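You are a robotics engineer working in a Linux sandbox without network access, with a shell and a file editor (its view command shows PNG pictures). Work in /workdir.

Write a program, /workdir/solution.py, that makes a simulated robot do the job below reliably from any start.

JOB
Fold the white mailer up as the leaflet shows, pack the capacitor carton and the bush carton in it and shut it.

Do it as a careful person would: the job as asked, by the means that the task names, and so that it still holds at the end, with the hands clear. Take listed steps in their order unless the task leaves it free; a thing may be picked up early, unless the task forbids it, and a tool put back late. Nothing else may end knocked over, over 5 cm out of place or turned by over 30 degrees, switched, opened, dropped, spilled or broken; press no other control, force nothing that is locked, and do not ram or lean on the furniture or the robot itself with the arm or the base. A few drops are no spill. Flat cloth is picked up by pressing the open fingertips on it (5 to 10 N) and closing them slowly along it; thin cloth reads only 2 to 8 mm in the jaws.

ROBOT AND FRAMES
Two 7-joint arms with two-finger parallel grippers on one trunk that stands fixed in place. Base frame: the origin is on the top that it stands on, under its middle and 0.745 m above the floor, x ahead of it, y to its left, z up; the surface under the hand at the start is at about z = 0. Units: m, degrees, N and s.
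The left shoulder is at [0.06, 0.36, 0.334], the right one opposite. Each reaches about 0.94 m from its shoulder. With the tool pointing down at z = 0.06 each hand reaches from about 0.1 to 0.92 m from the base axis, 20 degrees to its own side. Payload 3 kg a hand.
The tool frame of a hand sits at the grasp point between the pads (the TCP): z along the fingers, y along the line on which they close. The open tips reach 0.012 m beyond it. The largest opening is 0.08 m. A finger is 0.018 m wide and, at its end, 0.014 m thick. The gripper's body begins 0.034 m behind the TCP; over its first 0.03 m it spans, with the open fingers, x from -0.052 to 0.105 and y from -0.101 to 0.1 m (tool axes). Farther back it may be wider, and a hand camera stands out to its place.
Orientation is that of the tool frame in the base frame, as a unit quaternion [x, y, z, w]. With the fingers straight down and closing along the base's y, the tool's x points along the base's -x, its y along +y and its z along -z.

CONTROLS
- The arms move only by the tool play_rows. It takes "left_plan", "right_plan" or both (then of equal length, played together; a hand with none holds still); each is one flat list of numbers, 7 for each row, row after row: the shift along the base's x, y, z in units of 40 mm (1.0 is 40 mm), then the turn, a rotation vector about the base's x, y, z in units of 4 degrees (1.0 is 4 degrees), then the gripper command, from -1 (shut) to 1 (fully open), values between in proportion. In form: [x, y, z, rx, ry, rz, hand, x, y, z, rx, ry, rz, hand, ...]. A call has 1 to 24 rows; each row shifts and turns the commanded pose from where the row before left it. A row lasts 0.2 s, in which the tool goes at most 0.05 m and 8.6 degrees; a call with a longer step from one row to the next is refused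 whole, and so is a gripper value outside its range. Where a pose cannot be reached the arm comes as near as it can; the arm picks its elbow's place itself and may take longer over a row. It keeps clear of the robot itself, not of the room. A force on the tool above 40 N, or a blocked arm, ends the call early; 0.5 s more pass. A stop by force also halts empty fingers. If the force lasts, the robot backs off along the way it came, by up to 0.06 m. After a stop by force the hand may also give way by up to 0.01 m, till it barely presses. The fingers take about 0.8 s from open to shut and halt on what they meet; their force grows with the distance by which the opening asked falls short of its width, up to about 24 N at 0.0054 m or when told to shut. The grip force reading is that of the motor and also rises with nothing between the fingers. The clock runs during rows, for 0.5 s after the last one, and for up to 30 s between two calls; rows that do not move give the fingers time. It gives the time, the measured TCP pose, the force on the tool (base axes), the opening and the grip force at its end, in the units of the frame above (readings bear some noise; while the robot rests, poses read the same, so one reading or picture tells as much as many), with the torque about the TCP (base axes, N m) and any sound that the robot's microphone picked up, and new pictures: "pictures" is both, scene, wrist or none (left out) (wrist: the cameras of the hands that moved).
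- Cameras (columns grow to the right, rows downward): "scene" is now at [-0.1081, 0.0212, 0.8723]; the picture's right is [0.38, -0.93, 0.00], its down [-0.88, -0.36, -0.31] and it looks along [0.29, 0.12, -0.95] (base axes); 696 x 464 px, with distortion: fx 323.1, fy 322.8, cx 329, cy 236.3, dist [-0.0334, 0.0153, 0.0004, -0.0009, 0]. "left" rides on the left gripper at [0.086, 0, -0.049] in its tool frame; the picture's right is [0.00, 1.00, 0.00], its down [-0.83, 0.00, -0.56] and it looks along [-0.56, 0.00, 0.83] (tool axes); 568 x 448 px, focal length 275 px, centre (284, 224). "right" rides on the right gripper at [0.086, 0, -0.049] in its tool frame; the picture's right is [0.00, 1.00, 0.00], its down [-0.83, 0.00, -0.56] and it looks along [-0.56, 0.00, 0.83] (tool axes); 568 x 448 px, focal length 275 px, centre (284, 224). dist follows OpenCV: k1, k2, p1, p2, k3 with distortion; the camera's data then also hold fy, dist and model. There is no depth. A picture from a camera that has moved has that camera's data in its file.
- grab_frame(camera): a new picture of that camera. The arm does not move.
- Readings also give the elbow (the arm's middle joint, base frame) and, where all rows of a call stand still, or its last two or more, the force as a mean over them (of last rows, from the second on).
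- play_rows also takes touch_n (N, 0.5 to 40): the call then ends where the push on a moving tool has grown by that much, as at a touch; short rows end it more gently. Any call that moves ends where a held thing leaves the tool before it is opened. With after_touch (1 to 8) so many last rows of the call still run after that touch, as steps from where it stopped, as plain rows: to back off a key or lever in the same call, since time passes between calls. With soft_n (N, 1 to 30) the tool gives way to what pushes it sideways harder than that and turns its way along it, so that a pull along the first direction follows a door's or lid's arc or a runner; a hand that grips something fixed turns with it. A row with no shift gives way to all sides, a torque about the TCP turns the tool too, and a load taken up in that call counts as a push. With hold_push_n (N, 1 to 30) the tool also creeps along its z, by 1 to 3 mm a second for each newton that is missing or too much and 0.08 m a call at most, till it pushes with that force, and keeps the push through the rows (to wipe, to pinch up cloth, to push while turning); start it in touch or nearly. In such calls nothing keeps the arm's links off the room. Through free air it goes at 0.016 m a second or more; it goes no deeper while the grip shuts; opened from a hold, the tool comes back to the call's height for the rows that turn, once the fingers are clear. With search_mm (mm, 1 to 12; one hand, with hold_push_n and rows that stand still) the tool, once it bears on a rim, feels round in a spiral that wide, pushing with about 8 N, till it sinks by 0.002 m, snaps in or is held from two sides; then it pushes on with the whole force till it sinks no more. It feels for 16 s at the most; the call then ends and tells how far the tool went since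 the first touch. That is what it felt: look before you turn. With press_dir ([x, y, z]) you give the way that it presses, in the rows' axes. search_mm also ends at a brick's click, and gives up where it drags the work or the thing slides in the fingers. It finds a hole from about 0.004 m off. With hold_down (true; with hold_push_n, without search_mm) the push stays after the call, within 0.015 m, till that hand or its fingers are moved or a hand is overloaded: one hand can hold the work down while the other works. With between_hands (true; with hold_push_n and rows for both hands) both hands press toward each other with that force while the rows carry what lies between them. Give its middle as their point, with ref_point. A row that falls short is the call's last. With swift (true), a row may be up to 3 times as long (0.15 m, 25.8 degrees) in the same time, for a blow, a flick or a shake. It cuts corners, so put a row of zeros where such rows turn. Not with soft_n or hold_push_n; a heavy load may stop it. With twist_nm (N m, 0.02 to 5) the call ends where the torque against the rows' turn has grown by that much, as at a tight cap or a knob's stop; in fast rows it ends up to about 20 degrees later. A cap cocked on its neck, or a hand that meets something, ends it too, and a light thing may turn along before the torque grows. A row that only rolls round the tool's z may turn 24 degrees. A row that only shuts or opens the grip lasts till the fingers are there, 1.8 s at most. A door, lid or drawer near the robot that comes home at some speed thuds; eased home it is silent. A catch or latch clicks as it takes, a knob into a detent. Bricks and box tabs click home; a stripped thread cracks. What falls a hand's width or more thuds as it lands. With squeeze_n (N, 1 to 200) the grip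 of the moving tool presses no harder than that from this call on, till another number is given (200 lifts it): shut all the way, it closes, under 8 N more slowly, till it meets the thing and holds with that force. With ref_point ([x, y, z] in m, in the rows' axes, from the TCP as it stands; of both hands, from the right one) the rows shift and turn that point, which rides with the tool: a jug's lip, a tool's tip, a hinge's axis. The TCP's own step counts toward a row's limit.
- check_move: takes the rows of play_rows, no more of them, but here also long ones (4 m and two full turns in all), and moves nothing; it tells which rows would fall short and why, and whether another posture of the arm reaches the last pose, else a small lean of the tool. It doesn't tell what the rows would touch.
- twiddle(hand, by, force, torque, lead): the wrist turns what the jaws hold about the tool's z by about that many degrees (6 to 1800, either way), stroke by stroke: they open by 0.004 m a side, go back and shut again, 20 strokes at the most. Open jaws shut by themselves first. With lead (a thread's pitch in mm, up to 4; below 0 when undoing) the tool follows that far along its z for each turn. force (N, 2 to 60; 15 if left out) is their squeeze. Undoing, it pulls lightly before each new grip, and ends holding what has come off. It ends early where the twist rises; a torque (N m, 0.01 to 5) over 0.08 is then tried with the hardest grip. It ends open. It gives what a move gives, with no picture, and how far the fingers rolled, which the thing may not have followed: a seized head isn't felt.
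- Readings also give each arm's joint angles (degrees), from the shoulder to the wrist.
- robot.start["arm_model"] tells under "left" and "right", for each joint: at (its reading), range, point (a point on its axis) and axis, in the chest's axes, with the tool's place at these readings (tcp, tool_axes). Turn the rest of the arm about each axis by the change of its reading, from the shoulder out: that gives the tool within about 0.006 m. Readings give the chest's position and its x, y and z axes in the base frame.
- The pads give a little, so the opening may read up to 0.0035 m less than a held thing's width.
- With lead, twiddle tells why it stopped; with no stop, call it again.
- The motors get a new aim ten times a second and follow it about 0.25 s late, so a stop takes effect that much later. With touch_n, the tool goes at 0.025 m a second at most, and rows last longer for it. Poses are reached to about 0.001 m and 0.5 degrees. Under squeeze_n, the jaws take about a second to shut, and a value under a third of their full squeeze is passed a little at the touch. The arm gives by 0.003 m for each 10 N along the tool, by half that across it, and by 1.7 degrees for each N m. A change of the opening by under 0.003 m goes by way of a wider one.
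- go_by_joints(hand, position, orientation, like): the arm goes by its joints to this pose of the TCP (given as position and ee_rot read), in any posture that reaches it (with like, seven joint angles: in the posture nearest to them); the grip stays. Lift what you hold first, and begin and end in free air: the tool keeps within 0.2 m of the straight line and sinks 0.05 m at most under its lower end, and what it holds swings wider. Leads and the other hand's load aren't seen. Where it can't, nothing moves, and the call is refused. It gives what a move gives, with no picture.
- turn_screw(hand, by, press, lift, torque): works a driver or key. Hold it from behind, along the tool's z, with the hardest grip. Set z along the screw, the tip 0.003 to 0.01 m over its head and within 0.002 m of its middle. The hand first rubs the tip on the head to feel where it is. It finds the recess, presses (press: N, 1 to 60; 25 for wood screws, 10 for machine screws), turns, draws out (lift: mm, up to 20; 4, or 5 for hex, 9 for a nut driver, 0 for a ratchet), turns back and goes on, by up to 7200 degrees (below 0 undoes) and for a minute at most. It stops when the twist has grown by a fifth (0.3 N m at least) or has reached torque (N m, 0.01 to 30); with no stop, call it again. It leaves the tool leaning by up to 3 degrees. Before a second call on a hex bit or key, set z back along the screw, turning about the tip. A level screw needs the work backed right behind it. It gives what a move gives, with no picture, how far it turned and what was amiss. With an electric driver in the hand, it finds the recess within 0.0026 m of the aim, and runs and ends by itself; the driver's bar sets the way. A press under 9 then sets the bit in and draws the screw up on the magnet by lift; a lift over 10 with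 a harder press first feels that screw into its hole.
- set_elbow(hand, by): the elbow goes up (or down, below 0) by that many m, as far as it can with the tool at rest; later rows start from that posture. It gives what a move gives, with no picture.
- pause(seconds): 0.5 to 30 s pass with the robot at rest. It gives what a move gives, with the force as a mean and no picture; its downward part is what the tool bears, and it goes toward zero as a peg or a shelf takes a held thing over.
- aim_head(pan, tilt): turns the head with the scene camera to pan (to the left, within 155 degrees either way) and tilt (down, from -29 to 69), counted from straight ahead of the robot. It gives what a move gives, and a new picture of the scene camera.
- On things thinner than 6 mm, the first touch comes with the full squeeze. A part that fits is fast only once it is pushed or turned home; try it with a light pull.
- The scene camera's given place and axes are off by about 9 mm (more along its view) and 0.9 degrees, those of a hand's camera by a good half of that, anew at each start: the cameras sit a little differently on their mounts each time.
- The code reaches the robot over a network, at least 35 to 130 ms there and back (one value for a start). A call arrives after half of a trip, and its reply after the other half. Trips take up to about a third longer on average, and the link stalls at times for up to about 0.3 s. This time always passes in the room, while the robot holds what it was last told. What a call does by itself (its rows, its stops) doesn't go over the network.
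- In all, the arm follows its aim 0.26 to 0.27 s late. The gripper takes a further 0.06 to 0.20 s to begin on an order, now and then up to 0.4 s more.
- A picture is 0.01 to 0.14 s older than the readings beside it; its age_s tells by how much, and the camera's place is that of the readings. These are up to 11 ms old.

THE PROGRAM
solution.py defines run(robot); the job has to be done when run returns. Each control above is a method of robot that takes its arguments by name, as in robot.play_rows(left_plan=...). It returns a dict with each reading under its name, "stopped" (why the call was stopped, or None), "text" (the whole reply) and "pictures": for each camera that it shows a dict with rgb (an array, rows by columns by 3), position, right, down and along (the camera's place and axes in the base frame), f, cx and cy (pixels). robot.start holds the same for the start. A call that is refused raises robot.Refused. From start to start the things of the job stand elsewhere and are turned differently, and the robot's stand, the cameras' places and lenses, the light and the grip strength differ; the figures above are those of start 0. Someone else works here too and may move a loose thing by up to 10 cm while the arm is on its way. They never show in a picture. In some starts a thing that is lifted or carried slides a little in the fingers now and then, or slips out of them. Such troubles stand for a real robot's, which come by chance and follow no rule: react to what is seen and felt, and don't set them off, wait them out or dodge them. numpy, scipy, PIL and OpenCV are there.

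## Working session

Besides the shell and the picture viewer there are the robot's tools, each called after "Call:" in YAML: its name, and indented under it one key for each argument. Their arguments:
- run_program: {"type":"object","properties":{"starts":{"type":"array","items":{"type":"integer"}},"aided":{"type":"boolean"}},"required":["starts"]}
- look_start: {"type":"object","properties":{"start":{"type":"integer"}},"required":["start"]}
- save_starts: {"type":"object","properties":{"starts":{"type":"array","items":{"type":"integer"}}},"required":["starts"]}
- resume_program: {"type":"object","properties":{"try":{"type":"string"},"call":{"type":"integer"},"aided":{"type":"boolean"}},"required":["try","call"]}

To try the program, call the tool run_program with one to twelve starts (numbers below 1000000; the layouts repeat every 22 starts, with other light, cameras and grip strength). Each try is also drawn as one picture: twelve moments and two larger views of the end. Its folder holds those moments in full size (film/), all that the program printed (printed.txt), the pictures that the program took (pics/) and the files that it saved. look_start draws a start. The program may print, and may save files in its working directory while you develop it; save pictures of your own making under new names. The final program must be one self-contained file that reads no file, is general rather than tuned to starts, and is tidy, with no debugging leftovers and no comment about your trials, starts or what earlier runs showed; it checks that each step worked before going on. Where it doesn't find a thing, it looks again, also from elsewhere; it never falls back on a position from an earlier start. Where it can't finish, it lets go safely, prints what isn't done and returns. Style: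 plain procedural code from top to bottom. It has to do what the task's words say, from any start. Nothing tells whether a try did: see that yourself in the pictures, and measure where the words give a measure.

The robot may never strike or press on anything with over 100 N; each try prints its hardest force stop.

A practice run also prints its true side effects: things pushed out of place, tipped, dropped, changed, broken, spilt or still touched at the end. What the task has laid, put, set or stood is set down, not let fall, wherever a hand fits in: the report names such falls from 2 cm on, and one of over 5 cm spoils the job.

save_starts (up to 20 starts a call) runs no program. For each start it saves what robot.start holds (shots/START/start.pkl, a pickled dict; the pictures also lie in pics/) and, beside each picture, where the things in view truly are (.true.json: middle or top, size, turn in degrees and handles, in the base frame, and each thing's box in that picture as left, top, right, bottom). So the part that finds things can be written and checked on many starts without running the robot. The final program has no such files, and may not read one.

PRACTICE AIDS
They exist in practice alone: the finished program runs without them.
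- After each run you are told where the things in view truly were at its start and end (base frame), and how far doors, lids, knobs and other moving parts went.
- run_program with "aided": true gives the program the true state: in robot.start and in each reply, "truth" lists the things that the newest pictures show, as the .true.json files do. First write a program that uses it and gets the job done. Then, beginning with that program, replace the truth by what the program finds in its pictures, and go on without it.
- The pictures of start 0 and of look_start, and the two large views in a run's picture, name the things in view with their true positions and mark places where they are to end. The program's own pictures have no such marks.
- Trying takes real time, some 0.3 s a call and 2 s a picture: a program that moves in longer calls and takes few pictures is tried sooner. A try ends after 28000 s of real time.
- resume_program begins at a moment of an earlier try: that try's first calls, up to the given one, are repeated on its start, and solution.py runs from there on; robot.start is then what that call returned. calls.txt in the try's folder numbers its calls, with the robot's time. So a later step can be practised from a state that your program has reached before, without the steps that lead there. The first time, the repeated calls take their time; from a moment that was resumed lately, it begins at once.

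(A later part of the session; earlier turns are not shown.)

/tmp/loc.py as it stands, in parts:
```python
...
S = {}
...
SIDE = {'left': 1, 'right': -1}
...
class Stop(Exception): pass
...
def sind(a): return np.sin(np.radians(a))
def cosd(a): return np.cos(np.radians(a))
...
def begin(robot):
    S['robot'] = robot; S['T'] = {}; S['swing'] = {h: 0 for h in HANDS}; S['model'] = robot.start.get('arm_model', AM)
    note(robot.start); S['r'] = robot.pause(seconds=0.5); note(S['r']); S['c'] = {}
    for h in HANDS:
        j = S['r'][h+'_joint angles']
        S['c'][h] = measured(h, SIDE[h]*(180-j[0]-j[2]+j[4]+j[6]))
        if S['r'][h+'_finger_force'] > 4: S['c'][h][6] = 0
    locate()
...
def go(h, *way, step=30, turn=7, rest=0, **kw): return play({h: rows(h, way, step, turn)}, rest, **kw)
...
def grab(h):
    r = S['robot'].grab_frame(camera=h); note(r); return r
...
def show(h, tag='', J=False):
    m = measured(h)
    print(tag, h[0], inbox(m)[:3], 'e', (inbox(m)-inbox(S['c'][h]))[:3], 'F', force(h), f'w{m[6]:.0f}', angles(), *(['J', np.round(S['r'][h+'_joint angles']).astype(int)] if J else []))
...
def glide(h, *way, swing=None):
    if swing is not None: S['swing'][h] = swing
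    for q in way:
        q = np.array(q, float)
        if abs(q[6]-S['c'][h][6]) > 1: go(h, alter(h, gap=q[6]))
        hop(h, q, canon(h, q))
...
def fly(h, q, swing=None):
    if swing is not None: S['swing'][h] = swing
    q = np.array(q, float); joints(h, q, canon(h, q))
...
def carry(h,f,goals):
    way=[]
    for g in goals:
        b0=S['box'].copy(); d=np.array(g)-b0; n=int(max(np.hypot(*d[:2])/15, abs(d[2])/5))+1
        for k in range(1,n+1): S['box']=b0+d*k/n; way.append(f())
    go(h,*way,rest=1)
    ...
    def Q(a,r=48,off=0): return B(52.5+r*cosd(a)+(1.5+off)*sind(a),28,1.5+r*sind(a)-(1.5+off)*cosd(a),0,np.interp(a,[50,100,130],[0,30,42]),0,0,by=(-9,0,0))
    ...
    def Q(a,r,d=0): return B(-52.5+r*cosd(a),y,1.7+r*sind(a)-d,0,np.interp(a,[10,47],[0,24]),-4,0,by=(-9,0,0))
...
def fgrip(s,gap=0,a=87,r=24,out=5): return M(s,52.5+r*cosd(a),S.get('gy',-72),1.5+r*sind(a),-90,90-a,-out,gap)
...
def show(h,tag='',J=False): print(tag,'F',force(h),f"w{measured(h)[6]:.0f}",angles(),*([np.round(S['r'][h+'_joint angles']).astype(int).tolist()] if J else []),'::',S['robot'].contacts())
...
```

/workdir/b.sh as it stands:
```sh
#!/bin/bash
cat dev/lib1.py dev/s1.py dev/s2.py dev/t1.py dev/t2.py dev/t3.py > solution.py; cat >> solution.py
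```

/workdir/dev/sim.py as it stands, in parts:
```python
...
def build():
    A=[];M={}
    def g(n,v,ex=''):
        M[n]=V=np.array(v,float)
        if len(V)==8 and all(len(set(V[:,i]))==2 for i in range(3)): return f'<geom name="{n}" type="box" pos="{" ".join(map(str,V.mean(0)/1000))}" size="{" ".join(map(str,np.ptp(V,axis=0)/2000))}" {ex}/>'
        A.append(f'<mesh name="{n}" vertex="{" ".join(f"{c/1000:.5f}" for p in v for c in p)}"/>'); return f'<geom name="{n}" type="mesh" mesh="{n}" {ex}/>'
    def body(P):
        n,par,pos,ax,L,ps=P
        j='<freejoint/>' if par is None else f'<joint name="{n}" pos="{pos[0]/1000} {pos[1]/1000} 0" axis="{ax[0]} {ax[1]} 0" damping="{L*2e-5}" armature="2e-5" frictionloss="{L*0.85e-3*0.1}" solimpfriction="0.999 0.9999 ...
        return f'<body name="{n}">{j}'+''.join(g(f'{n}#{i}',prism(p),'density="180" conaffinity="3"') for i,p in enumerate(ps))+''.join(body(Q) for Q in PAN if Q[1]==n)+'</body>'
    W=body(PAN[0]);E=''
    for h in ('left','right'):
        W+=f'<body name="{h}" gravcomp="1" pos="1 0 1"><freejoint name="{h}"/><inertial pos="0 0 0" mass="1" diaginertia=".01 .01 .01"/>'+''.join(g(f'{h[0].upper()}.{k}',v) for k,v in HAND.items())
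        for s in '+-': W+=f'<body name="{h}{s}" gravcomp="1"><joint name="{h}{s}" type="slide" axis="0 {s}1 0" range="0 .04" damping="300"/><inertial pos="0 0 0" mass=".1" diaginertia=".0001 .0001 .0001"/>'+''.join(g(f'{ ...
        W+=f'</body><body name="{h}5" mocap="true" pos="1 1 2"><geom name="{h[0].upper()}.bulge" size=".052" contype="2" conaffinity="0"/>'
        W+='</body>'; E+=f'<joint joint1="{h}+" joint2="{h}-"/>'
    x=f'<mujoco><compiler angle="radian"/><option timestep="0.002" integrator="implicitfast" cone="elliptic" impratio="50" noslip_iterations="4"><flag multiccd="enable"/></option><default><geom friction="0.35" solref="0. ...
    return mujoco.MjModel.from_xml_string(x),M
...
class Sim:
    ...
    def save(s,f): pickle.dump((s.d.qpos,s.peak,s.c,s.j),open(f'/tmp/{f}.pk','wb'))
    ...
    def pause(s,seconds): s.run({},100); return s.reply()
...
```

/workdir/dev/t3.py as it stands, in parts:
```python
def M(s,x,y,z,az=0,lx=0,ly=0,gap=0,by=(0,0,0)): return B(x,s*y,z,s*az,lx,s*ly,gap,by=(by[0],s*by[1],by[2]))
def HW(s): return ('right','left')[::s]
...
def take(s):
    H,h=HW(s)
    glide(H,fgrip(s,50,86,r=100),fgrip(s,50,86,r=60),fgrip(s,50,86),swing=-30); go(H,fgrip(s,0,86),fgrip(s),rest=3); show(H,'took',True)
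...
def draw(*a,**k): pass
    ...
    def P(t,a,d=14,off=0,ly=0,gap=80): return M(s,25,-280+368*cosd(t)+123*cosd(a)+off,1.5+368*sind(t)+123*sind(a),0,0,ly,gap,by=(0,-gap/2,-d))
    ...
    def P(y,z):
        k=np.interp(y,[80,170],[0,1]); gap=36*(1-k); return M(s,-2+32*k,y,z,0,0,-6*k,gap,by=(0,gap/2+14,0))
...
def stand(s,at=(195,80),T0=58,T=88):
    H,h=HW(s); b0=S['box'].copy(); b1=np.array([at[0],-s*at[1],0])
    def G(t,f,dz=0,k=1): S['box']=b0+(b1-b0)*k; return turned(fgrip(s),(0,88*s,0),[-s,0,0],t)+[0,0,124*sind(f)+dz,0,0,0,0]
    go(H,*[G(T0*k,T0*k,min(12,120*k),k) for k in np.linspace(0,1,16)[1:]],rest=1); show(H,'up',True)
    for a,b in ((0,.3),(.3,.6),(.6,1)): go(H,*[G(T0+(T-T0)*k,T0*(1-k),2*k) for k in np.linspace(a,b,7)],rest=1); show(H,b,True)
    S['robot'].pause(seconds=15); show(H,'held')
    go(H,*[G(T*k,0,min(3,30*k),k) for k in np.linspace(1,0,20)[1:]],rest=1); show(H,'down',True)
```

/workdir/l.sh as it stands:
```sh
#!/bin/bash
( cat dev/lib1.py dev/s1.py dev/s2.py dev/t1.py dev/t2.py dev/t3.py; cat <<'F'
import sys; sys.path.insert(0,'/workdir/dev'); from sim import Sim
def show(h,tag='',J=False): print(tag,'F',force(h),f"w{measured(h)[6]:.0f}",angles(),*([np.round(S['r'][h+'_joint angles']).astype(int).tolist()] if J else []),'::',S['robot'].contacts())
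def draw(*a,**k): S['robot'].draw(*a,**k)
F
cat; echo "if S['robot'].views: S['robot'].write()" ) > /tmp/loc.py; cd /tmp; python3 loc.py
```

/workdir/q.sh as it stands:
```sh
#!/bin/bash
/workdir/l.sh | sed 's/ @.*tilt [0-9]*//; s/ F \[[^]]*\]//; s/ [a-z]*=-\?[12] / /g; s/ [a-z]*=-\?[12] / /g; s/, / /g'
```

```bash
cd /workdir
cat > dev/t4.py <<'E'
def wing(s,top=160,hold=20):
    H,h=HW(s); P=lambda x,y,az,lx,ly,gap,z=116:M(s,x,y,z,az,lx,ly,gap,by=(0,gap/2,0))
    glide(h,P(-60,150,80,5,12,0,130),P(-95,146,85,5,14,0),P(-95,118,85,5,14,0),swing=-10); show(h,'behind',True); draw('behind')
    go(h,P(-80,118,85,5,14,0),P(-58,118,80,10,14,0),P(-38,108,60,20,14,0),step=10,rest=1); show(h,'60',True); draw('60')
    go(h,P(-28,92,25,30,10,10),P(-28,72,5,35,8,40),step=10,rest=1); show(h,'120',True); draw('120')
    go(h,P(-38,54,0,35,6,70),P(-48,48,0,35,6,80),step=6,rest=1); show(h,'160',True); draw('160')
    go(h,P(-56,48,0,35,6,80),step=6,rest=1); show(h,'170',True)
    S['robot'].pause(seconds=hold)
    go(h,P(-38,54,0,35,6,70),P(-20,72,0,35,6,70),P(0,85,0,30,6,70),step=10,rest=1); show(h,'rest',True)
E
sed -i 's#dev/t3.py#dev/t3.py dev/t4.py#' b.sh l.sh
cat > /tmp/pk.py <<'E'
pk={'front wall':158,'back wall':158}; pk.update({k+n:170.5 for k in ('left ','right ') for n in ('front ear','back ear','outer wall','wall top','inner wall')})
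def boxed(at,**more):
    r=Sim(at,{**pk,**{k.replace('_',' '):v for k,v in more.items()}})
    for i,j in enumerate(r.J):
        if any(w in j.name for w in ('outer','top','inner')): r.My[i]*=20
    begin(r)
import builtins
def print(*a): builtins.print(__import__('re').sub(r'fe=\S+ be=\S+ o=\S+ t=\S+ i=\S+','',' '.join(map(str,a))))
E
( cat /tmp/pk.py; cat <<'E'
boxed((225,10,12)); S['gy']=-64
fly('left',[260,200,130,100,0,0,80]); take(-1); fly('right',[260,-160,150,-40,0,0,0]); wing(-1)
E
) | ./q.sh
```

```text
took w3 F=87 B=82 |+  |-  [24 16 18 164 -29 -1 -7] ::  !Lj4:182 !Lpole:0 !~l:10 !Lshirt:1
behind w-0 F=87 B=82 |+  |-  [34 -37 49 174 75 39 -95] ::  !Rj4:180 !~r:4 !R-SHORT:150 !Rj5:81 !Rpole:1
60 w-0 F=87 B=91 lid=6 |+  |-  w=49 [-7 -22 62 165 60 52 -129] :: L.body/lid:1.2 R.fin-/-wing:3.6 back/-walltop:0.3 back/+walltop:0.3 !R-SHORT:69 !Rj4:174 !Rj5:80
120 w40 F=87 B=84 |+  |-  w=112 [-15 0 63 154 32 56 -165] :: L.body/lid:0.7 R.fin-/-wing:2.7 back/-walltop:0.3 back/+walltop:0.3
160 w80 F=87 B=80 lid=-6 |+  |-  w=144 [-13 -2 64 156 34 56 -169] :: 
170 w80 F=87 B=79 lid=-8 |+  |-  w=148 [-12 -4 64 157 37 56 -170] :: 
rest w70 F=87 B=79 |+  |-  w=85 [-17 -2 61 155 28 53 -171] :: 
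```

```bash
cd /workdir && cat > dev/t4.py <<'E'
def wing(s,top=160,hold=20):
    H,h=HW(s); P=lambda x,y,az,lx,ly,gap,z=118:M(s,x,y,z,az,lx,ly,gap,by=(0,-gap/2,0)); Q=lambda x,y,az,lx,ly,gap,z=116:M(s,x,y,z,az,lx,ly,gap,by=(0,gap/2,0))
    glide(h,P(-84,118,85,14,0,80,150),P(-88,118,85,14,0,80),swing=0); show(h,'behind',True); draw('behind')
    go(h,P(-72,118,85,14,0,80),P(-54,117,75,18,0,60),P(-36,106,55,24,3,20),step=10,rest=1); show(h,'60',True); draw('60')
    go(h,Q(-28,92,25,30,5,10),Q(-28,72,5,35,5,40),step=10,rest=1); show(h,'120',True); draw('120')
    go(h,Q(-38,54,0,35,5,70),Q(-48,48,0,35,5,80),step=6,rest=1); show(h,'160',True); draw('160')
    go(h,Q(-58,46,0,35,5,80),step=6,rest=1); show(h,'170',True)
    S['robot'].pause(seconds=hold)
    go(h,Q(-38,54,0,35,5,70),Q(-15,72,0,35,5,70),Q(5,85,0,30,5,70),step=10,rest=1); show(h,'rest',True)
E
cat > /tmp/m.py <<'E'
def main():
    S['gy']=-64; S['c']['right'][6]=36; glide('right',M(-1,10,140,150,0,15,0,80)); carry('left',lambda:fgrip(-1),[(235,25,0)]); wing(-1); grab('right')
E
( cat /tmp/pk.py /tmp/m.py; cat <<'E'
boxed((225,10,12)); S['gy']=-64
fly('left',[260,200,130,100,0,0,80]); take(-1); fly('right',M(-1,-2,85,80)); main()
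E
) | ./q.sh; cat >> dev/t4.py <<'E'
NAMES=[n for n in NAMES if n[0] in ('F','B','lid','tuck','w','t')]
E
./b.sh < /tmp/m.py; tail -1 runs/089_start0/calls.txt
```

```text
took w3 F=87 B=82 |+  |-  [24 16 18 164 -29 -1 -7] ::  !Lj4:182 !Lpole:0 !~l:10 !Lshirt:1
behind w80 F=87 B=81 |+  |-  [82 -13 -23 169 15 30 -48] ::  !gap23L.blockR.body !Lpole:10 !Lshirt:2 !~r:5
60 w20 F=87 B=91 |+  |-  w=33 [87 -8 -34 162 27 40 -94] :: R.block/tuckflap:1.3 back/-walltop:0.3 back/+walltop:0.3
120 w40 F=88 B=91 lid=4 |+  |-  w=38 [91 -1 -41 156 38 52 -155] :: L.body/lid:0.5 R.block/tuckflap:1.2 R.fin+/-wing:1.7 back/-walltop:0.4 back/+walltop:0.4 !gap29L.blockR.body
160 w80 F=87 B=88 |+  |-  w=24 [93 -2 -39 157 40 50 -159] :: L.body/lid:0.2 back/-walltop:0.3 back/+walltop:0.3
170 w80 F=87 B=83 |+  |-  w=24 [93 -3 -39 158 40 49 -158] :: 
rest w70 F=87 B=83 |+  |-  w=24 [88 -4 -43 158 30 48 -160] :: 
217 444.8 s grab_frame
```

```bash
cd /workdir && sed -i 's/go(h,P(-72,118,85,14,0,80),P(-54,117,75,18,0,60),P(-36,106,55,24,3,20)/go(h,P(-50,118,88,16,3,80),P(-34,116,82,20,4,80),P(-22,107,65,26,5,40)/; s/Q(-28,92,25,30,5,10),Q(-28,72,5,35,5,40)/Q(-18,95,35,30,5,10),Q(-24,72,5,35,5,40)/' dev/t4.py; ( cat /tmp/pk.py /tmp/m.py; cat <<'E'
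boxed((225,10,12)); S['gy']=-64
fly('left',[260,200,130,100,0,0,80]); take(-1); fly('right',M(-1,-2,85,80)); main()
E
) | ./q.sh | tail -6; ./b.sh < /tmp/m.py
```

```text
behind w80 F=87 B=81 t=90 t=90 [82 -13 -23 169 15 30 -48] ::  !gap23L.blockR.body !Lpole:10 !Lshirt:2 !~r:5
60 w40 F=89 B=91 lid=3 t=90 t=90 w=41 [85 -4 -35 158 32 43 -92] :: L.body/lid:1.9 back/-walltop:0.3 back/+walltop:0.3
120 w40 F=88 B=91 lid=3 t=90 t=90 w=39 [88 -1 -38 155 38 53 -156] :: L.body/lid:1.4 back/-walltop:0.2 back/+walltop:0.2 !gap27L.blockR.body
160 w80 F=87 B=88 t=90 t=90 w=22 [90 -2 -36 157 40 50 -159] :: back/-walltop:0.2 back/+walltop:0.2 !gap29L.blockR.body
170 w80 F=87 B=83 t=90 t=90 w=22 [90 -3 -35 158 40 49 -159] :: 
rest w70 F=87 B=83 t=90 t=90 w=22 [85 -4 -40 158 30 48 -160] :: 
```

Call:
resume_program:
  try: "089_start0"
  call: 217
  aided: true

```text
start 0: the program ran to its end; ended at 488 s after 17 calls; force stops 0; side effects: spares mailer front is still touched; picture: runs/091_start0/film.png
truly, at the start (base frame, m): white mailer middle [0.19, -0.055, 0.002], turned 111.0 degrees; capacitor carton middle [0.035, 0.228, 0.009], turned -47.0 degrees; white mailer inside top [0.187, -0.057, 0.003], turned 111.0 degrees; bush carton middle [0.17, 0.215, 0.009], turned -129.0 degrees; mailer leaflet middle [0.495, -0.199, 0.133], turned -80.0 degrees; yellow t-shirt middle [0.311, 0.308, 0.032], its own corners (two of the hem, then the upper outer ends) [[0.29, 0.365, 0.001], [0.337, 0.315, 0.001], [0.301, 0.202, 0.004], [0.275, 0.28, 0.001]], the middle of its top edge [0.278, 0.293, 0.059], 18% lying open; switch base leaflet middle [0.579, 0.662, 0.468], turned -90.0 degrees; green shorts middle [0.601, 0.264, 0.031], its own corners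 (two of the hem, then the upper outer ends) [[0.638, 0.233, 0.001], [0.675, 0.33, 0.002], [0.484, 0.33, 0.002], [0.559, 0.211, 0.002]], the middle of its top edge [0.5, 0.178, 0.001], 22% lying open; white mailer left front ear middle [0.304, -0.127, 0.002], turned to -0.0 degrees (shut 90.0, open 0.0); white mailer front wall middle [0.267, -0.026, 0.002], turned to 0.0 degrees (shut 90.0, open 0.0); white mailer right front ear middle [0.227, 0.075, 0.002], turned to -0.0 degrees (shut 90.0, open 0.0); white mailer left outer wall middle [0.233, -0.165, 0.002], turned to -0.0 degrees (shut 90.0, open 0.0); white mailer left wall top middle [0.245, -0.196, 0.002], turned to 0.0 degrees (shut 90.0, open 0.0); white mailer left inner wall middle [0.256, -0.226, 0.002], turned to 0.0 degrees (shut 90.0, open 0.0)
truly, at the end (base frame, m): white mailer middle [0.235, 0.027, 0.002], turned 90.0 degrees; capacitor carton middle [0.035, 0.228, 0.009], turned -47.0 degrees; white mailer inside top [0.231, 0.027, 0.004], turned 90.0 degrees; bush carton middle [0.17, 0.215, 0.009], turned -129.0 degrees; white mailer right front ear middle [0.266, 0.112, 0.031], turned to 89.4 degrees (shut 90.0, open 0.0); white mailer right inner wall middle [0.235, 0.108, 0.033], turned to 101.6 degrees (shut 90.0, open 0.0); white mailer right outer wall middle [0.235, 0.115, 0.031], turned to 89.6 degrees (shut 90.0, open 0.0); white mailer right wall top middle [0.235, 0.112, 0.061], turned to 77.6 degrees (shut 90.0, open 0.0); white mailer front wall middle [0.289, 0.027, 0.031], turned to 86.8 degrees (shut 90.0, open 0.0); white mailer left lid wing middle [0.18, -0.07, 0.113], turned to 22.4 degrees (shut 90.0, open 0.0); white mailer left wall top middle [0.235, -0.058, 0.062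], turned to 76.1 degrees (shut 90.0, open 0.0); white mailer left outer wall middle [0.235, -0.062, 0.032], turned to 89.6 degrees (shut 90.0, open 0.0); white mailer left inner wall middle [0.235, -0.055, 0.034], turned to 103.0 degrees (shut 90.0, open 0.0); white mailer left front ear middle [0.266, -0.058, 0.032], turned to 89.4 degrees (shut 90.0, open 0.0); white mailer left back ear middle [0.203, -0.058, 0.033], turned to 89.4 degrees (shut 90.0, open 0.0); white mailer back wall middle [0.18, 0.027, 0.032], turned to 85.1 degrees (shut 90.0, open 0.0)
truly, parts that move: white mailer left front ear turns from 90 (shut) to 0 (open) degrees: -0 at the start, -0 to 90 on the way, 89.4 at the end; white mailer front wall turns from 90 (shut) to 0 (open) degrees: 0 at the start, 0 to 87.5 on the way, 86.8 at the end; white mailer right front ear turns from 90 (shut) to 0 (open) degrees: -0 at the start, -0 to 90 on the way, 89.4 at the end; white mailer left outer wall turns from 90 (shut) to 0 (open) degrees: -0 at the start, -0 to 90.4 on the way, 89.6 at the end; white mailer left wall top turns from 90 (shut) to 0 (open) degrees: 0 at the start, 0 to 85.8 on the way, 76.1 at the end; white mailer left inner wall turns from 90 (shut) to 0 (open) degrees: 0 at the start, 0 to 103.8 on the way, 103 at the end; white mailer right inner wall turns from 90 (shut) to 0 (open) degrees: 101.2 at the start, 100.8 to 102.5 on the way, 101.6 at the end; white mailer right outer wall turns from 90 (shut) to 0 (open) degrees: 89.6 at the start, 89.6 to 90.4 on the way, 89.6 at the end
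behind r [ -48.7 -114.8  108.5] e [ 0.6 -0.3  0.1] F [0.  0.  0.7] w80 F=86 lid=-1 t=77 t=76 @[235.  26.   2.] 0 tilt 0 J [ 80 -12 -20 169  16  31 -49]
60 r [ -6.2 -98.7 110.8] e [-0.6 -0.5  0. ] F [-2.  -1.7 -0.5] w41 F=88 t=78 t=76 w=44 @[236.  26.   4.] 1 tilt 1 J [ 81  -4 -30 158  32  43 -92]
120 r [-26.8 -91.8 115.7] e [-0.9  0.1  0.3] F [-1.1 -2.   0.3] w40 F=87 lid=3 t=78 t=76 w=41 @[235.  27.   2.] 0 tilt 0 J [  81   -1  -31  155   38   52 -155]
160 r [-48.8 -87.6 113.1] e [0.3 0.2 0.4] F [1.3 0.  0. ] w80 F=87 lid=-1 t=78 t=76 w=22 @[235.  27.   2.] 0 tilt 0 J [  82   -2  -29  157   40   51 -160]
170 r [-59.3 -86.4 113.2] e [-0.2 -0.6  0.5] F [ 0.5 -0.3  0.2] w80 F=87 lid=-4 t=78 t=76 w=22 @[235.  27.   2.] 0 tilt 0 J [  83   -3  -28  158   41   50 -159]
rest r [   4.  -119.7  112. ] e [-0.2  0.2 -1.1] F [-0.2 -0.1  0.2] w70 F=87 t=78 t=76 w=22 @[235.  27.   2.] 0 tilt 0 J [  77   -3  -32  157   31   48 -161]
```

```bash
cd /workdir && cat > dev/t4.py <<'E'
NAMES=[n for n in NAMES if n[0] in ('F','B','lid','tuck','w')]
def wing(s,hold=20):
    H,h=HW(s); P=lambda x,y,az,lx,ly,gap,z=118:M(s,x,y,z,az,lx,ly,gap,by=(0,-gap/2,0)); Q=lambda x,y,az,lx,ly,gap,z=112:M(s,x,y,z,az,lx,ly,gap,by=(0,gap/2,0))
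    glide(h,P(-84,118,85,14,0,80,150),P(-88,118,85,14,0,80),swing=0); show(h,'behind',True)
    go(h,P(-52,116,88,16,3,80),P(-36,108,75,22,4,80),P(-28,90,40,28,5,70),P(-28,74,10,30,5,60),step=10,rest=1); show(h,'90',True)
    go(h,P(-22,100,10,30,0,60),P(10,115,5,32,0,60,130),P(10,135,0,32,0,0,130),Q(-40,140,0,32,0,0)); show(h,'again',True)
    go(h,Q(-38,110,0,33,3,0),Q(-30,90,0,35,5,10),Q(-32,70,0,35,5,40),step=10,rest=1); show(h,'120',True)
    go(h,Q(-42,54,0,35,5,70),Q(-52,48,0,35,5,80),step=6,rest=1); show(h,'160',True)
    go(h,Q(-64,46,0,35,5,80),step=6,rest=1); show(h,'170',True); draw('170')
    S['robot'].pause(seconds=hold)
    go(h,Q(-38,54,0,35,5,70),Q(-15,72,0,35,5,70),Q(5,85,0,30,5,70),step=10,rest=1); show(h,'rest',True)
E
( cat /tmp/pk.py /tmp/m.py; cat <<'E'
boxed((225,10,12)); S['gy']=-64
fly('left',[260,200,130,100,0,0,80]); take(-1); fly('right',M(-1,-2,85,80)); main()
E
) | ./q.sh | tail -7; ./b.sh < /tmp/m.py
```

```text
behind w80 F=87 B=81 [82 -13 -23 169 15 30 -48] ::  !gap23L.blockR.body !Lpole:10 !Lshirt:2 !~r:5
90 w60 F=87 B=91 lid=3 w=75 [87 2 -31 151 40 49 -146] :: L.body/lid:2.4 L.body/+wing:0.2 L.wrist/R.body:10.6 R.block/tuckflap:0.5 R.fin+/-wing:3.5 back/-walltop:0.3 back/+walltop:0.3 !gap-0L.wristR.body
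again w-0 F=87 B=89 w=39 [83 -8 -36 163 25 49 -152] :: L.body/lid:0.5 L.wrist/R.body:6.1 R.block/tuckflap:0.5 R.fin+/-wing:1.1 back/-walltop:0.2 back/+walltop:0.2 !gap-0L.wristR.body
120 w40 F=87 B=80 w=115 [87 0 -36 155 39 52 -161] :: R.fin-/-wing:2.7
160 w80 F=87 B=80 lid=-6 w=148 [88 -1 -34 158 41 50 -160] :: 
170 w80 F=87 B=79 lid=-8 w=159 [89 -2 -33 159 42 49 -159] :: 
rest w70 F=87 B=79 w=91 [84 -3 -39 157 32 48 -161] :: 
```

```bash
cd /workdir && sed -i 's/P(-28,90,40,28,5,70),P(-28,74,10,30,5,60)/P(-26,96,55,24,6,60),P(-22,84,35,25,7,44)/; s/P(-22,100,10,30,0,60),P(10,115,5,32,0,60,130)/P(-22,105,30,28,0,50),P(10,118,10,32,0,50,130)/; s/Q(-40,140,0,32,0,0)/Q(-46,140,0,32,0,0)/; s/Q(-38,110,0,33,3,0)/Q(-44,118,0,33,3,0)/' dev/t4.py; ( cat /tmp/pk.py /tmp/m.py; cat <<'E'
boxed((225,10,12)); S['gy']=-64
fly('left',[260,200,130,100,0,0,80]); take(-1); fly('right',M(-1,-2,85,80)); main()
E
) | ./q.sh | tail -6; ./b.sh < /tmp/m.py
```

```text
90 w44 F=89 B=91 lid=3 w=67 [88 -2 -33 156 37 41 -122] :: L.body/lid:2.4 L.body/+wing:0.3 R.fin+/-wing:3.5 back/-walltop:0.3 back/+walltop:0.3 !gap14L.wristR.body
again w0 F=87 B=88 w=34 [84 -9 -36 164 25 48 -151] :: L.body/lid:1.0 L.body/+wing:0.3 back/-walltop:0.3 back/+walltop:0.3 !gap12L.blockR.body
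120 w40 F=87 B=80 w=114 [88 0 -37 155 39 52 -161] :: R.fin-/-wing:2.6
160 w80 F=87 B=80 lid=-6 w=148 [90 -1 -36 158 41 50 -160] :: 
170 w80 F=87 B=79 lid=-8 w=159 [90 -2 -35 159 42 49 -159] :: 
rest w70 F=87 B=79 w=91 [85 -3 -40 157 32 48 -161] :: 
```

Call:
resume_program:
  try: "089_start0"
  call: 217
  aided: true

```text
start 0: the program ran to its end; ended at 491 s after 18 calls; force stops 0; side effects: spares mailer front is still touched; picture: runs/092_start0/film.png
truly, at the start (base frame, m): white mailer middle [0.19, -0.055, 0.002], turned 111.0 degrees; capacitor carton middle [0.035, 0.228, 0.009], turned -47.0 degrees; white mailer inside top [0.187, -0.057, 0.003], turned 111.0 degrees; bush carton middle [0.17, 0.215, 0.009], turned -129.0 degrees; mailer leaflet middle [0.495, -0.199, 0.133], turned -80.0 degrees; yellow t-shirt middle [0.311, 0.308, 0.032], its own corners (two of the hem, then the upper outer ends) [[0.29, 0.365, 0.001], [0.337, 0.315, 0.001], [0.301, 0.202, 0.004], [0.275, 0.28, 0.001]], the middle of its top edge [0.278, 0.293, 0.059], 18% lying open; switch base leaflet middle [0.579, 0.662, 0.468], turned -90.0 degrees; green shorts middle [0.601, 0.264, 0.031], its own corners (two of the hem, then the upper outer ends) [[0.638, 0.233, 0.001], [0.675, 0.33, 0.002], [0.484, 0.33, 0.002], [0.559, 0.211, 0.002]], the middle of its top edge [0.5, 0.178, 0.001], 22% lying open; white mailer left front ear middle [0.304, -0.127, 0.002], turned to -0.0 degrees (shut 90.0, open 0.0); white mailer front wall middle [0.267, -0.026, 0.002], turned to 0.0 degrees (shut 90.0, open 0.0); white mailer right front ear middle [0.227, 0.075, 0.002], turned to -0.0 degrees (shut 90.0, open 0.0); white mailer left outer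 wall middle [0.233, -0.165, 0.002], turned to -0.0 degrees (shut 90.0, open 0.0); white mailer left wall top middle [0.245, -0.196, 0.002], turned to 0.0 degrees (shut 90.0, open 0.0); white mailer left inner wall middle [0.256, -0.226, 0.002], turned to 0.0 degrees (shut 90.0, open 0.0)
truly, at the end (base frame, m): white mailer middle [0.235, 0.026, 0.003], turned 90.0 degrees; capacitor carton middle [0.035, 0.228, 0.009], turned -47.0 degrees; white mailer inside top [0.231, 0.026, 0.005], turned 90.0 degrees; bush carton middle [0.17, 0.215, 0.009], turned -129.0 degrees; white mailer right front ear middle [0.266, 0.112, 0.031], turned to 89.4 degrees (shut 90.0, open 0.0); white mailer right inner wall middle [0.235, 0.108, 0.033], turned to 101.6 degrees (shut 90.0, open 0.0); white mailer right outer wall middle [0.235, 0.115, 0.031], turned to 89.6 degrees (shut 90.0, open 0.0); white mailer right wall top middle [0.235, 0.112, 0.061], turned to 77.6 degrees (shut 90.0, open 0.0); white mailer front wall middle [0.289, 0.027, 0.032], turned to 86.7 degrees (shut 90.0, open 0.0); white mailer left wall top middle [0.235, -0.058, 0.065], turned to 76.2 degrees (shut 90.0, open 0.0); white mailer left lid wing middle [0.187, -0.044, 0.117], turned to 103.5 degrees (shut 90.0, open 0.0); white mailer left outer wall middle [0.235, -0.062, 0.035], turned to 89.6 degrees (shut 90.0, open 0.0); white mailer left inner wall middle [0.235, -0.055, 0.037], turned to 102.9 degrees (shut 90.0, open 0.0); white mailer left front ear middle [0.266, -0.058, 0.034], turned to 89.4 degrees (shut 90.0, open 0.0); white mailer left back ear middle [0.201, -0.059, 0.036], turned to 89.4 degrees (shut 90.0, open 0.0); white mailer back wall middle [0.178, 0.027, 0.033], turned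 to 82.0 degrees (shut 90.0, open 0.0)
truly, parts that move: white mailer left front ear turns from 90 (shut) to 0 (open) degrees: -0 at the start, -0 to 89.5 on the way, 89.4 at the end; white mailer front wall turns from 90 (shut) to 0 (open) degrees: 0 at the start, 0 to 88 on the way, 86.7 at the end; white mailer right front ear turns from 90 (shut) to 0 (open) degrees: -0 at the start, -0 to 89.5 on the way, 89.4 at the end; white mailer left outer wall turns from 90 (shut) to 0 (open) degrees: -0 at the start, -0 to 89.7 on the way, 89.6 at the end; white mailer left wall top turns from 90 (shut) to 0 (open) degrees: 0 at the start, 0 to 76.2 on the way, 76.2 at the end; white mailer left inner wall turns from 90 (shut) to 0 (open) degrees: 0 at the start, 0 to 103 on the way, 102.9 at the end; white mailer right inner wall turns from 90 (shut) to 0 (open) degrees: 101.7 at the start, 101.6 to 101.7 on the way, 101.6 at the end; white mailer right outer wall turns from 90 (shut) to 0 (open) degrees: 89.6 at the start, 89.6 to 89.6 on the way, 89.6 at the end
behind r [ -48.7 -114.5  108.9] e [0.6 0.  0.5] F [-0.5 -0.1 -0.1] w80 F=86 lid=-1 @[235.  26.   2.] 0 tilt 0 J [ 80 -12 -21 169  16  30 -49]
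90 r [-10.8 -67.3 114.3] e [-0.7 -1.6 -0.5] F [-1.6 -3.5 -0.6] w44 F=88 lid=4 w=71 @[234.  27.   4.] 0 tilt 2 J [  82   -2  -28  156   37   41 -122]
again r [ -45.  -141.9  113.2] e [ 1.  -1.9  1.2] F [-0.3 -1.3  0.3] w0 F=88 B=89 w=34 @[235.  26.   3.] 0 tilt 1 J [  82   -9  -34  164   25   49 -152]
120 r [-33.7 -90.  110.7] e [-1.2 -0.1  0.4] F [ 0.5 -3.3  0. ] w40 F=87 w=133 @[234.  28.   4.] -1 tilt 2 J [  85    0  -34  156   39   52 -161]
160 r [-52.2 -89.  109.7] e [ 0.9 -1.1  0.9] F [ 0.5 -2.1  0.1] w80 F=87 lid=-4 w=164 @[234.  27.   4.] -1 tilt 1 J [  86   -2  -32  158   41   50 -160]
170 r [-64.4 -86.  109. ] e [ 0.7 -0.1  0.2] F [ 1.7 -1.2  0.1] w80 F=87 lid=-7 w=172 @[233.  27.   4.] -1 tilt 1 J [  87   -2  -31  159   42   49 -159]
rest r [   4.7 -121.   109.4] e [ 0.5 -1.1  0.3] F [ 0.7 -0.6  0. ] w70 F=87 w=104 @[235.  26.   3.] 0 tilt 1 J [  80   -2  -35  157   32   48 -161]
```

```bash
cd /workdir
cat >> dev/t4.py <<'E'
def lidpt(lid,tk,d=50.5,off=0,Bw=88):
    a=Bw-90+lid; b=a+tk
    return np.array([-52.5-59*cosd(Bw)+101*sind(a)+d*sind(b)-off*cosd(b),1.5+59*sind(Bw)+101*cosd(a)+d*cosd(b)+off*sind(b)])
def tuck(s=1,y=35,top=105):
    H,h=HW(s); R=lambda p,lean,dx=0,dz=0:M(s,p[0]+dx,y,p[1]+dz,90,lean,0,80,by=(0,-42,-46)); F=lambda p,lean,dx=0,dz=0:M(s,p[0]+dx,y,p[1]+dz,90,lean,0,80,by=(0,42,-46))
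    p=lidpt(0,0,Bw=83)
    glide(h,R(p,25,-25,60),swing=0); go(h,R(p,25,-15,8)); show(h,'over',True); draw('over',((90,0),))
    go(h,R(lidpt(8,3,Bw=90),25,-1.5,3),step=8,rest=1); show(h,'fwd',True)
    go(h,*[R(lidpt(8-k/5,k,Bw=90),25+k/4,-1.5,-3) for k in (5,15,25,35)],step=3,rest=1); show(h,35,True); draw('35',((90,0),))
    go(h,R(lidpt(0,25),28,-10,12),F(lidpt(0,15),0,10,12)); show(h,'off',True)
    go(h,*[F(lidpt(0,k),np.interp(k,[70,110],[0,24]),1,0) for k in np.linspace(25,top,12)],step=6,rest=1); show(h,top,True); draw('top',((90,0),))
    go(h,F(lidpt(0,70),0,8,5),F(lidpt(0,45),0,12,55)); show(h,'rest',True)
def shut(h='left',y=0,tk=97):
    s=SIDE[h]; C=lambda x,z,lean=0:M(s,x,y,z,90,lean,0,0,by=(0,-14,0))
    glide(h,C(30,175),swing=0); go(h,C(30,150),C(50,120),C(85,100),step=10); show(h,'palm',True); draw('palm',((90,0),))
    for x,z in ((85,88),(70,82),(56,78),(50,72),(48,66),(48,63)): go(h,C(x,z),step=4,rest=1); show(h,(x,z))
    draw('in',((90,0),))
    go(h,C(66,63),step=5); show(h,'out'); go(h,C(72,50),C(72,16),step=4,rest=1); show(h,'home',True); go(h,C(75,80)); show(h,'end'); draw('end',((90,0),))
E
sed -i 's/<geom name="table" type="plane"/<geom name="table" friction="0.7" type="plane"/' dev/sim.py
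( cat /tmp/pk.py; cat <<'E'
boxed((248,-76,0),left_lid_wing=168,right_lid_wing=168); S['gy']=-64; m=S['robot'].m; m.body_mass[m.body('white mailer').id]+=0.1
fly('right',[300,-200,130,-100,0,0,80]); take(1); fly('left',[200,0,260,90,0,0,80]); tuck(); go('right',fgrip(1,30),rest=1); go('right',fgrip(1,30,r=70)); fly('right',[300,-500,200,-100,0,0,80]); shut()
E
) | ./q.sh
```

```text
took w18 F=73 B=59 lid=70 w=90 w=89 [5 15 25 166 -28 1 -33] :: R.body/front:17.1 R.body/-wing:55.3 R.fin+/front:35.1 -inner/-wing:2.6 +inner/+wing:0.3 !Rj4:176 !~r:9 !Rleaf:4
over w78 F=72 B=57 lid=70 tuck=25 w=91 w=90 [97 0 -30 145 30 50 -46] :: L.tip+/tuckflap:72.2 R.body/front:16.0 R.body/-wing:54.0 R.body/tuckflap:38.8 R.fin+/front:35.9 -inner/-wing:1.0 +inner/+wing:0.4
fwd w80 F=71 B=57 lid=67 tuck=8 w=91 w=89 [93 6 -34 139 31 54 -53] :: L.tip+/tuckflap:71.6 R.body/front:21.9 R.body/-wing:53.5 R.body/tuckflap:48.7 R.fin+/front:35.9 +inner/+wing:0.3
35 w80 F=70 B=57 lid=67 tuck=16 w=91 w=89 [89 13 -33 134 39 63 -61] :: L.tip-/tuckflap:1.0 R.body/front:4.2 R.body/-wing:53.9 R.fin+/front:33.6 !gap23L.blockR.wrist
off w80 F=70 B=57 lid=67 tuck=9 w=91 w=89 [97 -9 -24 152 -6 36 -11] :: L.tip+/tuckflap:0.2 L.tip-/tuckflap:0.9 R.body/front:1.5 R.body/-wing:53.6 R.fin+/front:28.9 !Lpost:1
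105 w80 F=70 B=57 lid=66 tuck=34 w=91 w=90 [94 5 -27 145 33 43 -49] :: L.body/tuckflap:19.5 L.tip+/tuckflap:0.4 R.body/front:3.1 R.body/-wing:53.1 R.body/tuckflap:7.7 R.fin+/front:29.2 !Lpost:-1 !gap27L.blockR.body
rest w80 F=64 B=57 lid=67 tuck=15 w=91 w=89 [97 -13 -26 150 -8 42 -12] :: L.body/tuckflap:19.1 R.body/front:4.1 R.body/-wing:45.0 R.body/tuckflap:6.5 R.fin+/front:16.1 !gap27L.blockR.body
palm w-0 F=64 B=57 lid=39 tuck=15 w=91 w=90 [58 17 -2 133 1 30 -34] :: R.body/front:13.4 R.body/-wing:38.5 !Rleaf:6 !gap16L.blockR.bulge !Rj4:175 !Lleaf:7
(85 88) w-0 F=64 B=57 lid=39 tuck=15 w=91 w=90 ::  !Lleaf:1
(70 82) w-0 F=64 B=57 lid=39 tuck=15 w=91 w=90 ::  !Lleaf:3
(56 78) w-0 F=64 B=57 lid=39 tuck=15 w=91 w=90 :: 
(50 72) w-0 F=64 B=57 lid=39 tuck=15 w=91 w=90 :: 
(48 66) w-0 F=64 B=57 lid=39 tuck=15 w=91 w=90 :: 
(48 63) w-0 F=64 B=57 lid=40 tuck=15 w=91 w=90 :: 
out w-0 F=64 B=57 lid=40 tuck=15 w=91 w=90 ::  !Lleaf:5
home w-0 F=62 B=57 lid=13 w=91 w=90 [59 29 -1 132 1 19 -33] :: L.body/lid:1.9 L.bulge/lid:2.5 L.bulge/tuckflap:1.7 L.wrist/tuckflap:2.4 !Lleaf:-23
end w-0 F=62 B=57 lid=33 tuck=15 w=91 w=90 :: L.body/lid:1.3 L.bulge/lid:2.1 L.bulge/tuckflap:0.8 L.wrist/tuckflap:1.5 !Lleaf:-14
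```

View /tmp/v.png

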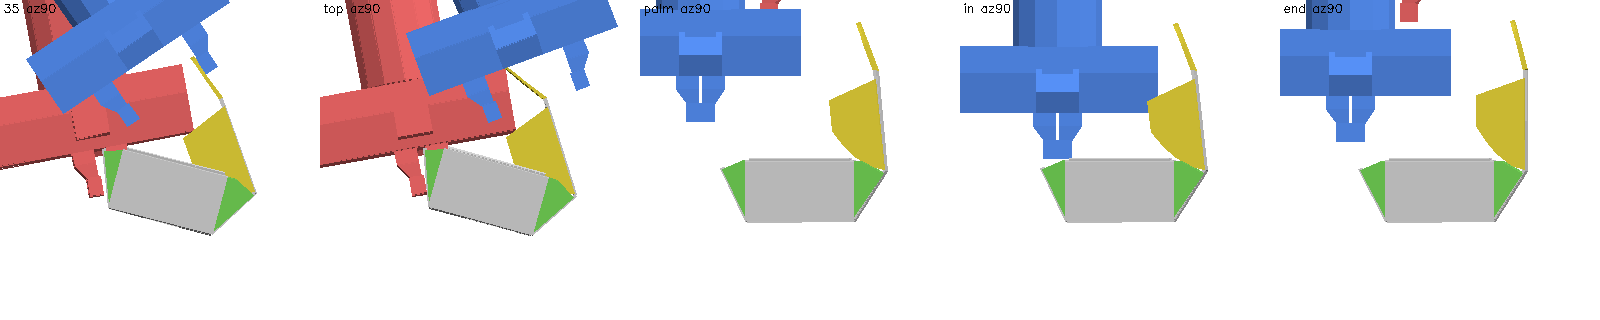

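```bash
cd /workdir && sed -i "s/r.My\[i\]\*=20/r.m.dof_frictionloss[j.dofadr[0]]=50; r.m.dof_armature[j.dofadr[0]]=1/" /tmp/pk.py && cat >> dev/t4.py <<'E'
def sgrip(s,gap=0,z=22): return M(s,38,-85,z,0,0,0,gap)
def side(s):
    H,h=HW(s); glide(H,sgrip(s,36,85)+[15,0,0,0,0,0,0],swing=0); go(H,sgrip(s,36,66),sgrip(s,36),step=15); go(H,sgrip(s),rest=3); show(H,'side',True)
def unside(s):
    H,h=HW(s); go(H,sgrip(s,36),rest=2); go(H,sgrip(s,36,66),sgrip(s,36,85)+[15,0,0,0,0,0,0],step=15)
E
( cat /tmp/pk.py; cat <<'E'
boxed((240,-25,0),left_lid_wing=168); m=S['robot'].m; m.body_mass[m.body('white mailer').id]+=0.1
fly('right',[310,-110,100,0,0,0,80]); side(1); fly('left',M(1,-30,118,170,85,14,0,80)); wing(1); S['robot'].save('w2'); go('left',M(1,10,85,200,30,25,0,80)); tuck(); unside(1); fly('right',[300,-500,200,-100,0,0,80]); S['robot'].save('tk'); shut()
E
) | ./q.sh
```

```text
side w9 F=83 B=83 w=88 [48 13 0 166 -1 1 -130] :: R.bulge/tuckflap:3.5 !~r:1
behind w80 F=83 B=83 w=88 [82 -12 -23 169 14 30 -49] :: R.bulge/tuckflap:3.5 !~l:2
90 w44 F=83 B=84 w=86 w=88 [87 -1 -33 155 37 42 -122] :: L.fin-/+wing:2.6 R.block/-wing:3.1 R.bulge/tuckflap:3.7 !gap1L.bodyR.body
again w-0 F=83 B=84 w=46 w=89 [83 -8 -36 163 25 49 -152] :: L.body/R.body:15.3 R.block/-wing:1.6 R.bulge/tuckflap:1.8 !gap-0L.bodyR.body !Lpole:-6
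120 w40 F=83 B=82 w=128 w=89 [87 1 -36 155 39 52 -162] :: L.fin+/+wing:3.0 R.bulge/tuckflap:3.2 !gap9L.bodyR.body
160 w80 F=83 B=82 lid=3 tuck=3 w=171 w=89 [88 -1 -35 157 41 50 -160] :: R.bulge/tuckflap:3.2 !gap8L.bodyR.body
170 w80 F=83 B=79 lid=-7 w=166 w=89 [89 -2 -34 158 42 49 -160] :: R.bulge/tuckflap:2.9 !gap15L.bodyR.body
rest w70 F=83 B=79 w=103 w=89 [84 -2 -39 157 32 48 -162] ::  !gap8L.bodyR.body !Lpole:-9
over w80 F=83 B=79 w=103 w=89 [80 -8 -16 154 28 48 -46] ::  !Lpole:2 !gap16L.bodyR.body !~l:3
fwd w81 F=83 B=80 lid=10 tuck=24 w=103 w=88 [77 -2 -20 148 26 52 -53] :: L.fin-/tuckflap:5.1 L.tip-/tuckflap:9.0 R.block/-wing:10.1 R.bulge/tuckflap:9.9 !gap18L.fin+R.body
35 w81 F=83 B=80 lid=14 tuck=31 w=103 w=88 [75 5 -22 143 33 59 -61] :: L.tip-/tuckflap:15.8 R.block/-wing:13.2 !gap4L.bodyR.body
off w80 F=83 B=83 lid=3 tuck=14 w=103 w=89 [77 -17 -3 162 -2 36 -15] :: L.fin-/tuckflap:1.8 L.tip-/tuckflap:14.3 R.block/-wing:12.8 !gap8L.bodyR.body
105 w80 F=83 B=80 tuck=101 w=103 w=89 [80 -2 -14 155 29 40 -49] :: L.body/R.body:3.6 L.body/tuckflap:3.4 R.block/-wing:0.2 !gap-0L.bodyR.body
rest w80 F=83 B=82 lid=3 tuck=56 w=103 w=89 [76 -20 -7 159 -3 42 -17] :: L.body/R.body:0.7 L.body/tuckflap:1.3 !gap-0L.bodyR.body
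palm w-0 F=83 B=91 lid=13 tuck=98 w=103 w=89 [56 11 -2 142 1 26 -37] :: L.body/tuckflap:2.1 back/-walltop:0.2 back/+walltop:0.2 !gap26L.blockR.bulge !Rj4:175 !Lleaf:5
(85 88) w-0 F=83 B=91 lid=12 tuck=117 w=102 w=89 :: L.body/tuckflap:2.7 back/-walltop:0.2 back/+walltop:0.2 !Lleaf:-1
(70 82) w-0 F=83 B=80 lid=22 tuck=120 w=103 w=89 :: L.body/tuckflap:3.2 +wing/tuckflap:3.7 !Lleaf:1
(56 78) w-0 F=83 B=80 lid=33 tuck=120 w=102 w=89 :: L.body/tuckflap:2.9 +wing/tuckflap:3.6 !Lleaf:12
(50 72) w-0 F=83 B=80 lid=7 tuck=56 w=102 w=89 :: L.body/tuckflap:2.2 +wing/tuckflap:2.9
(48 66) w-0 F=83 B=80 lid=9 tuck=56 w=102 w=89 :: L.body/tuckflap:0.3
(48 63) w-0 F=83 B=80 lid=10 tuck=56 w=102 w=89 :: L.body/tuckflap:0.3
out w-0 F=83 B=80 lid=13 tuck=56 w=102 w=89 :: L.body/tuckflap:0.4 !Lleaf:3
home w-0 F=83 B=80 lid=14 tuck=57 w=102 w=89 [57 24 -1 141 2 14 -36] ::  !Lleaf:-25
end w-0 F=83 B=80 lid=13 tuck=56 w=102 w=89 ::  !Lleaf:-16
```

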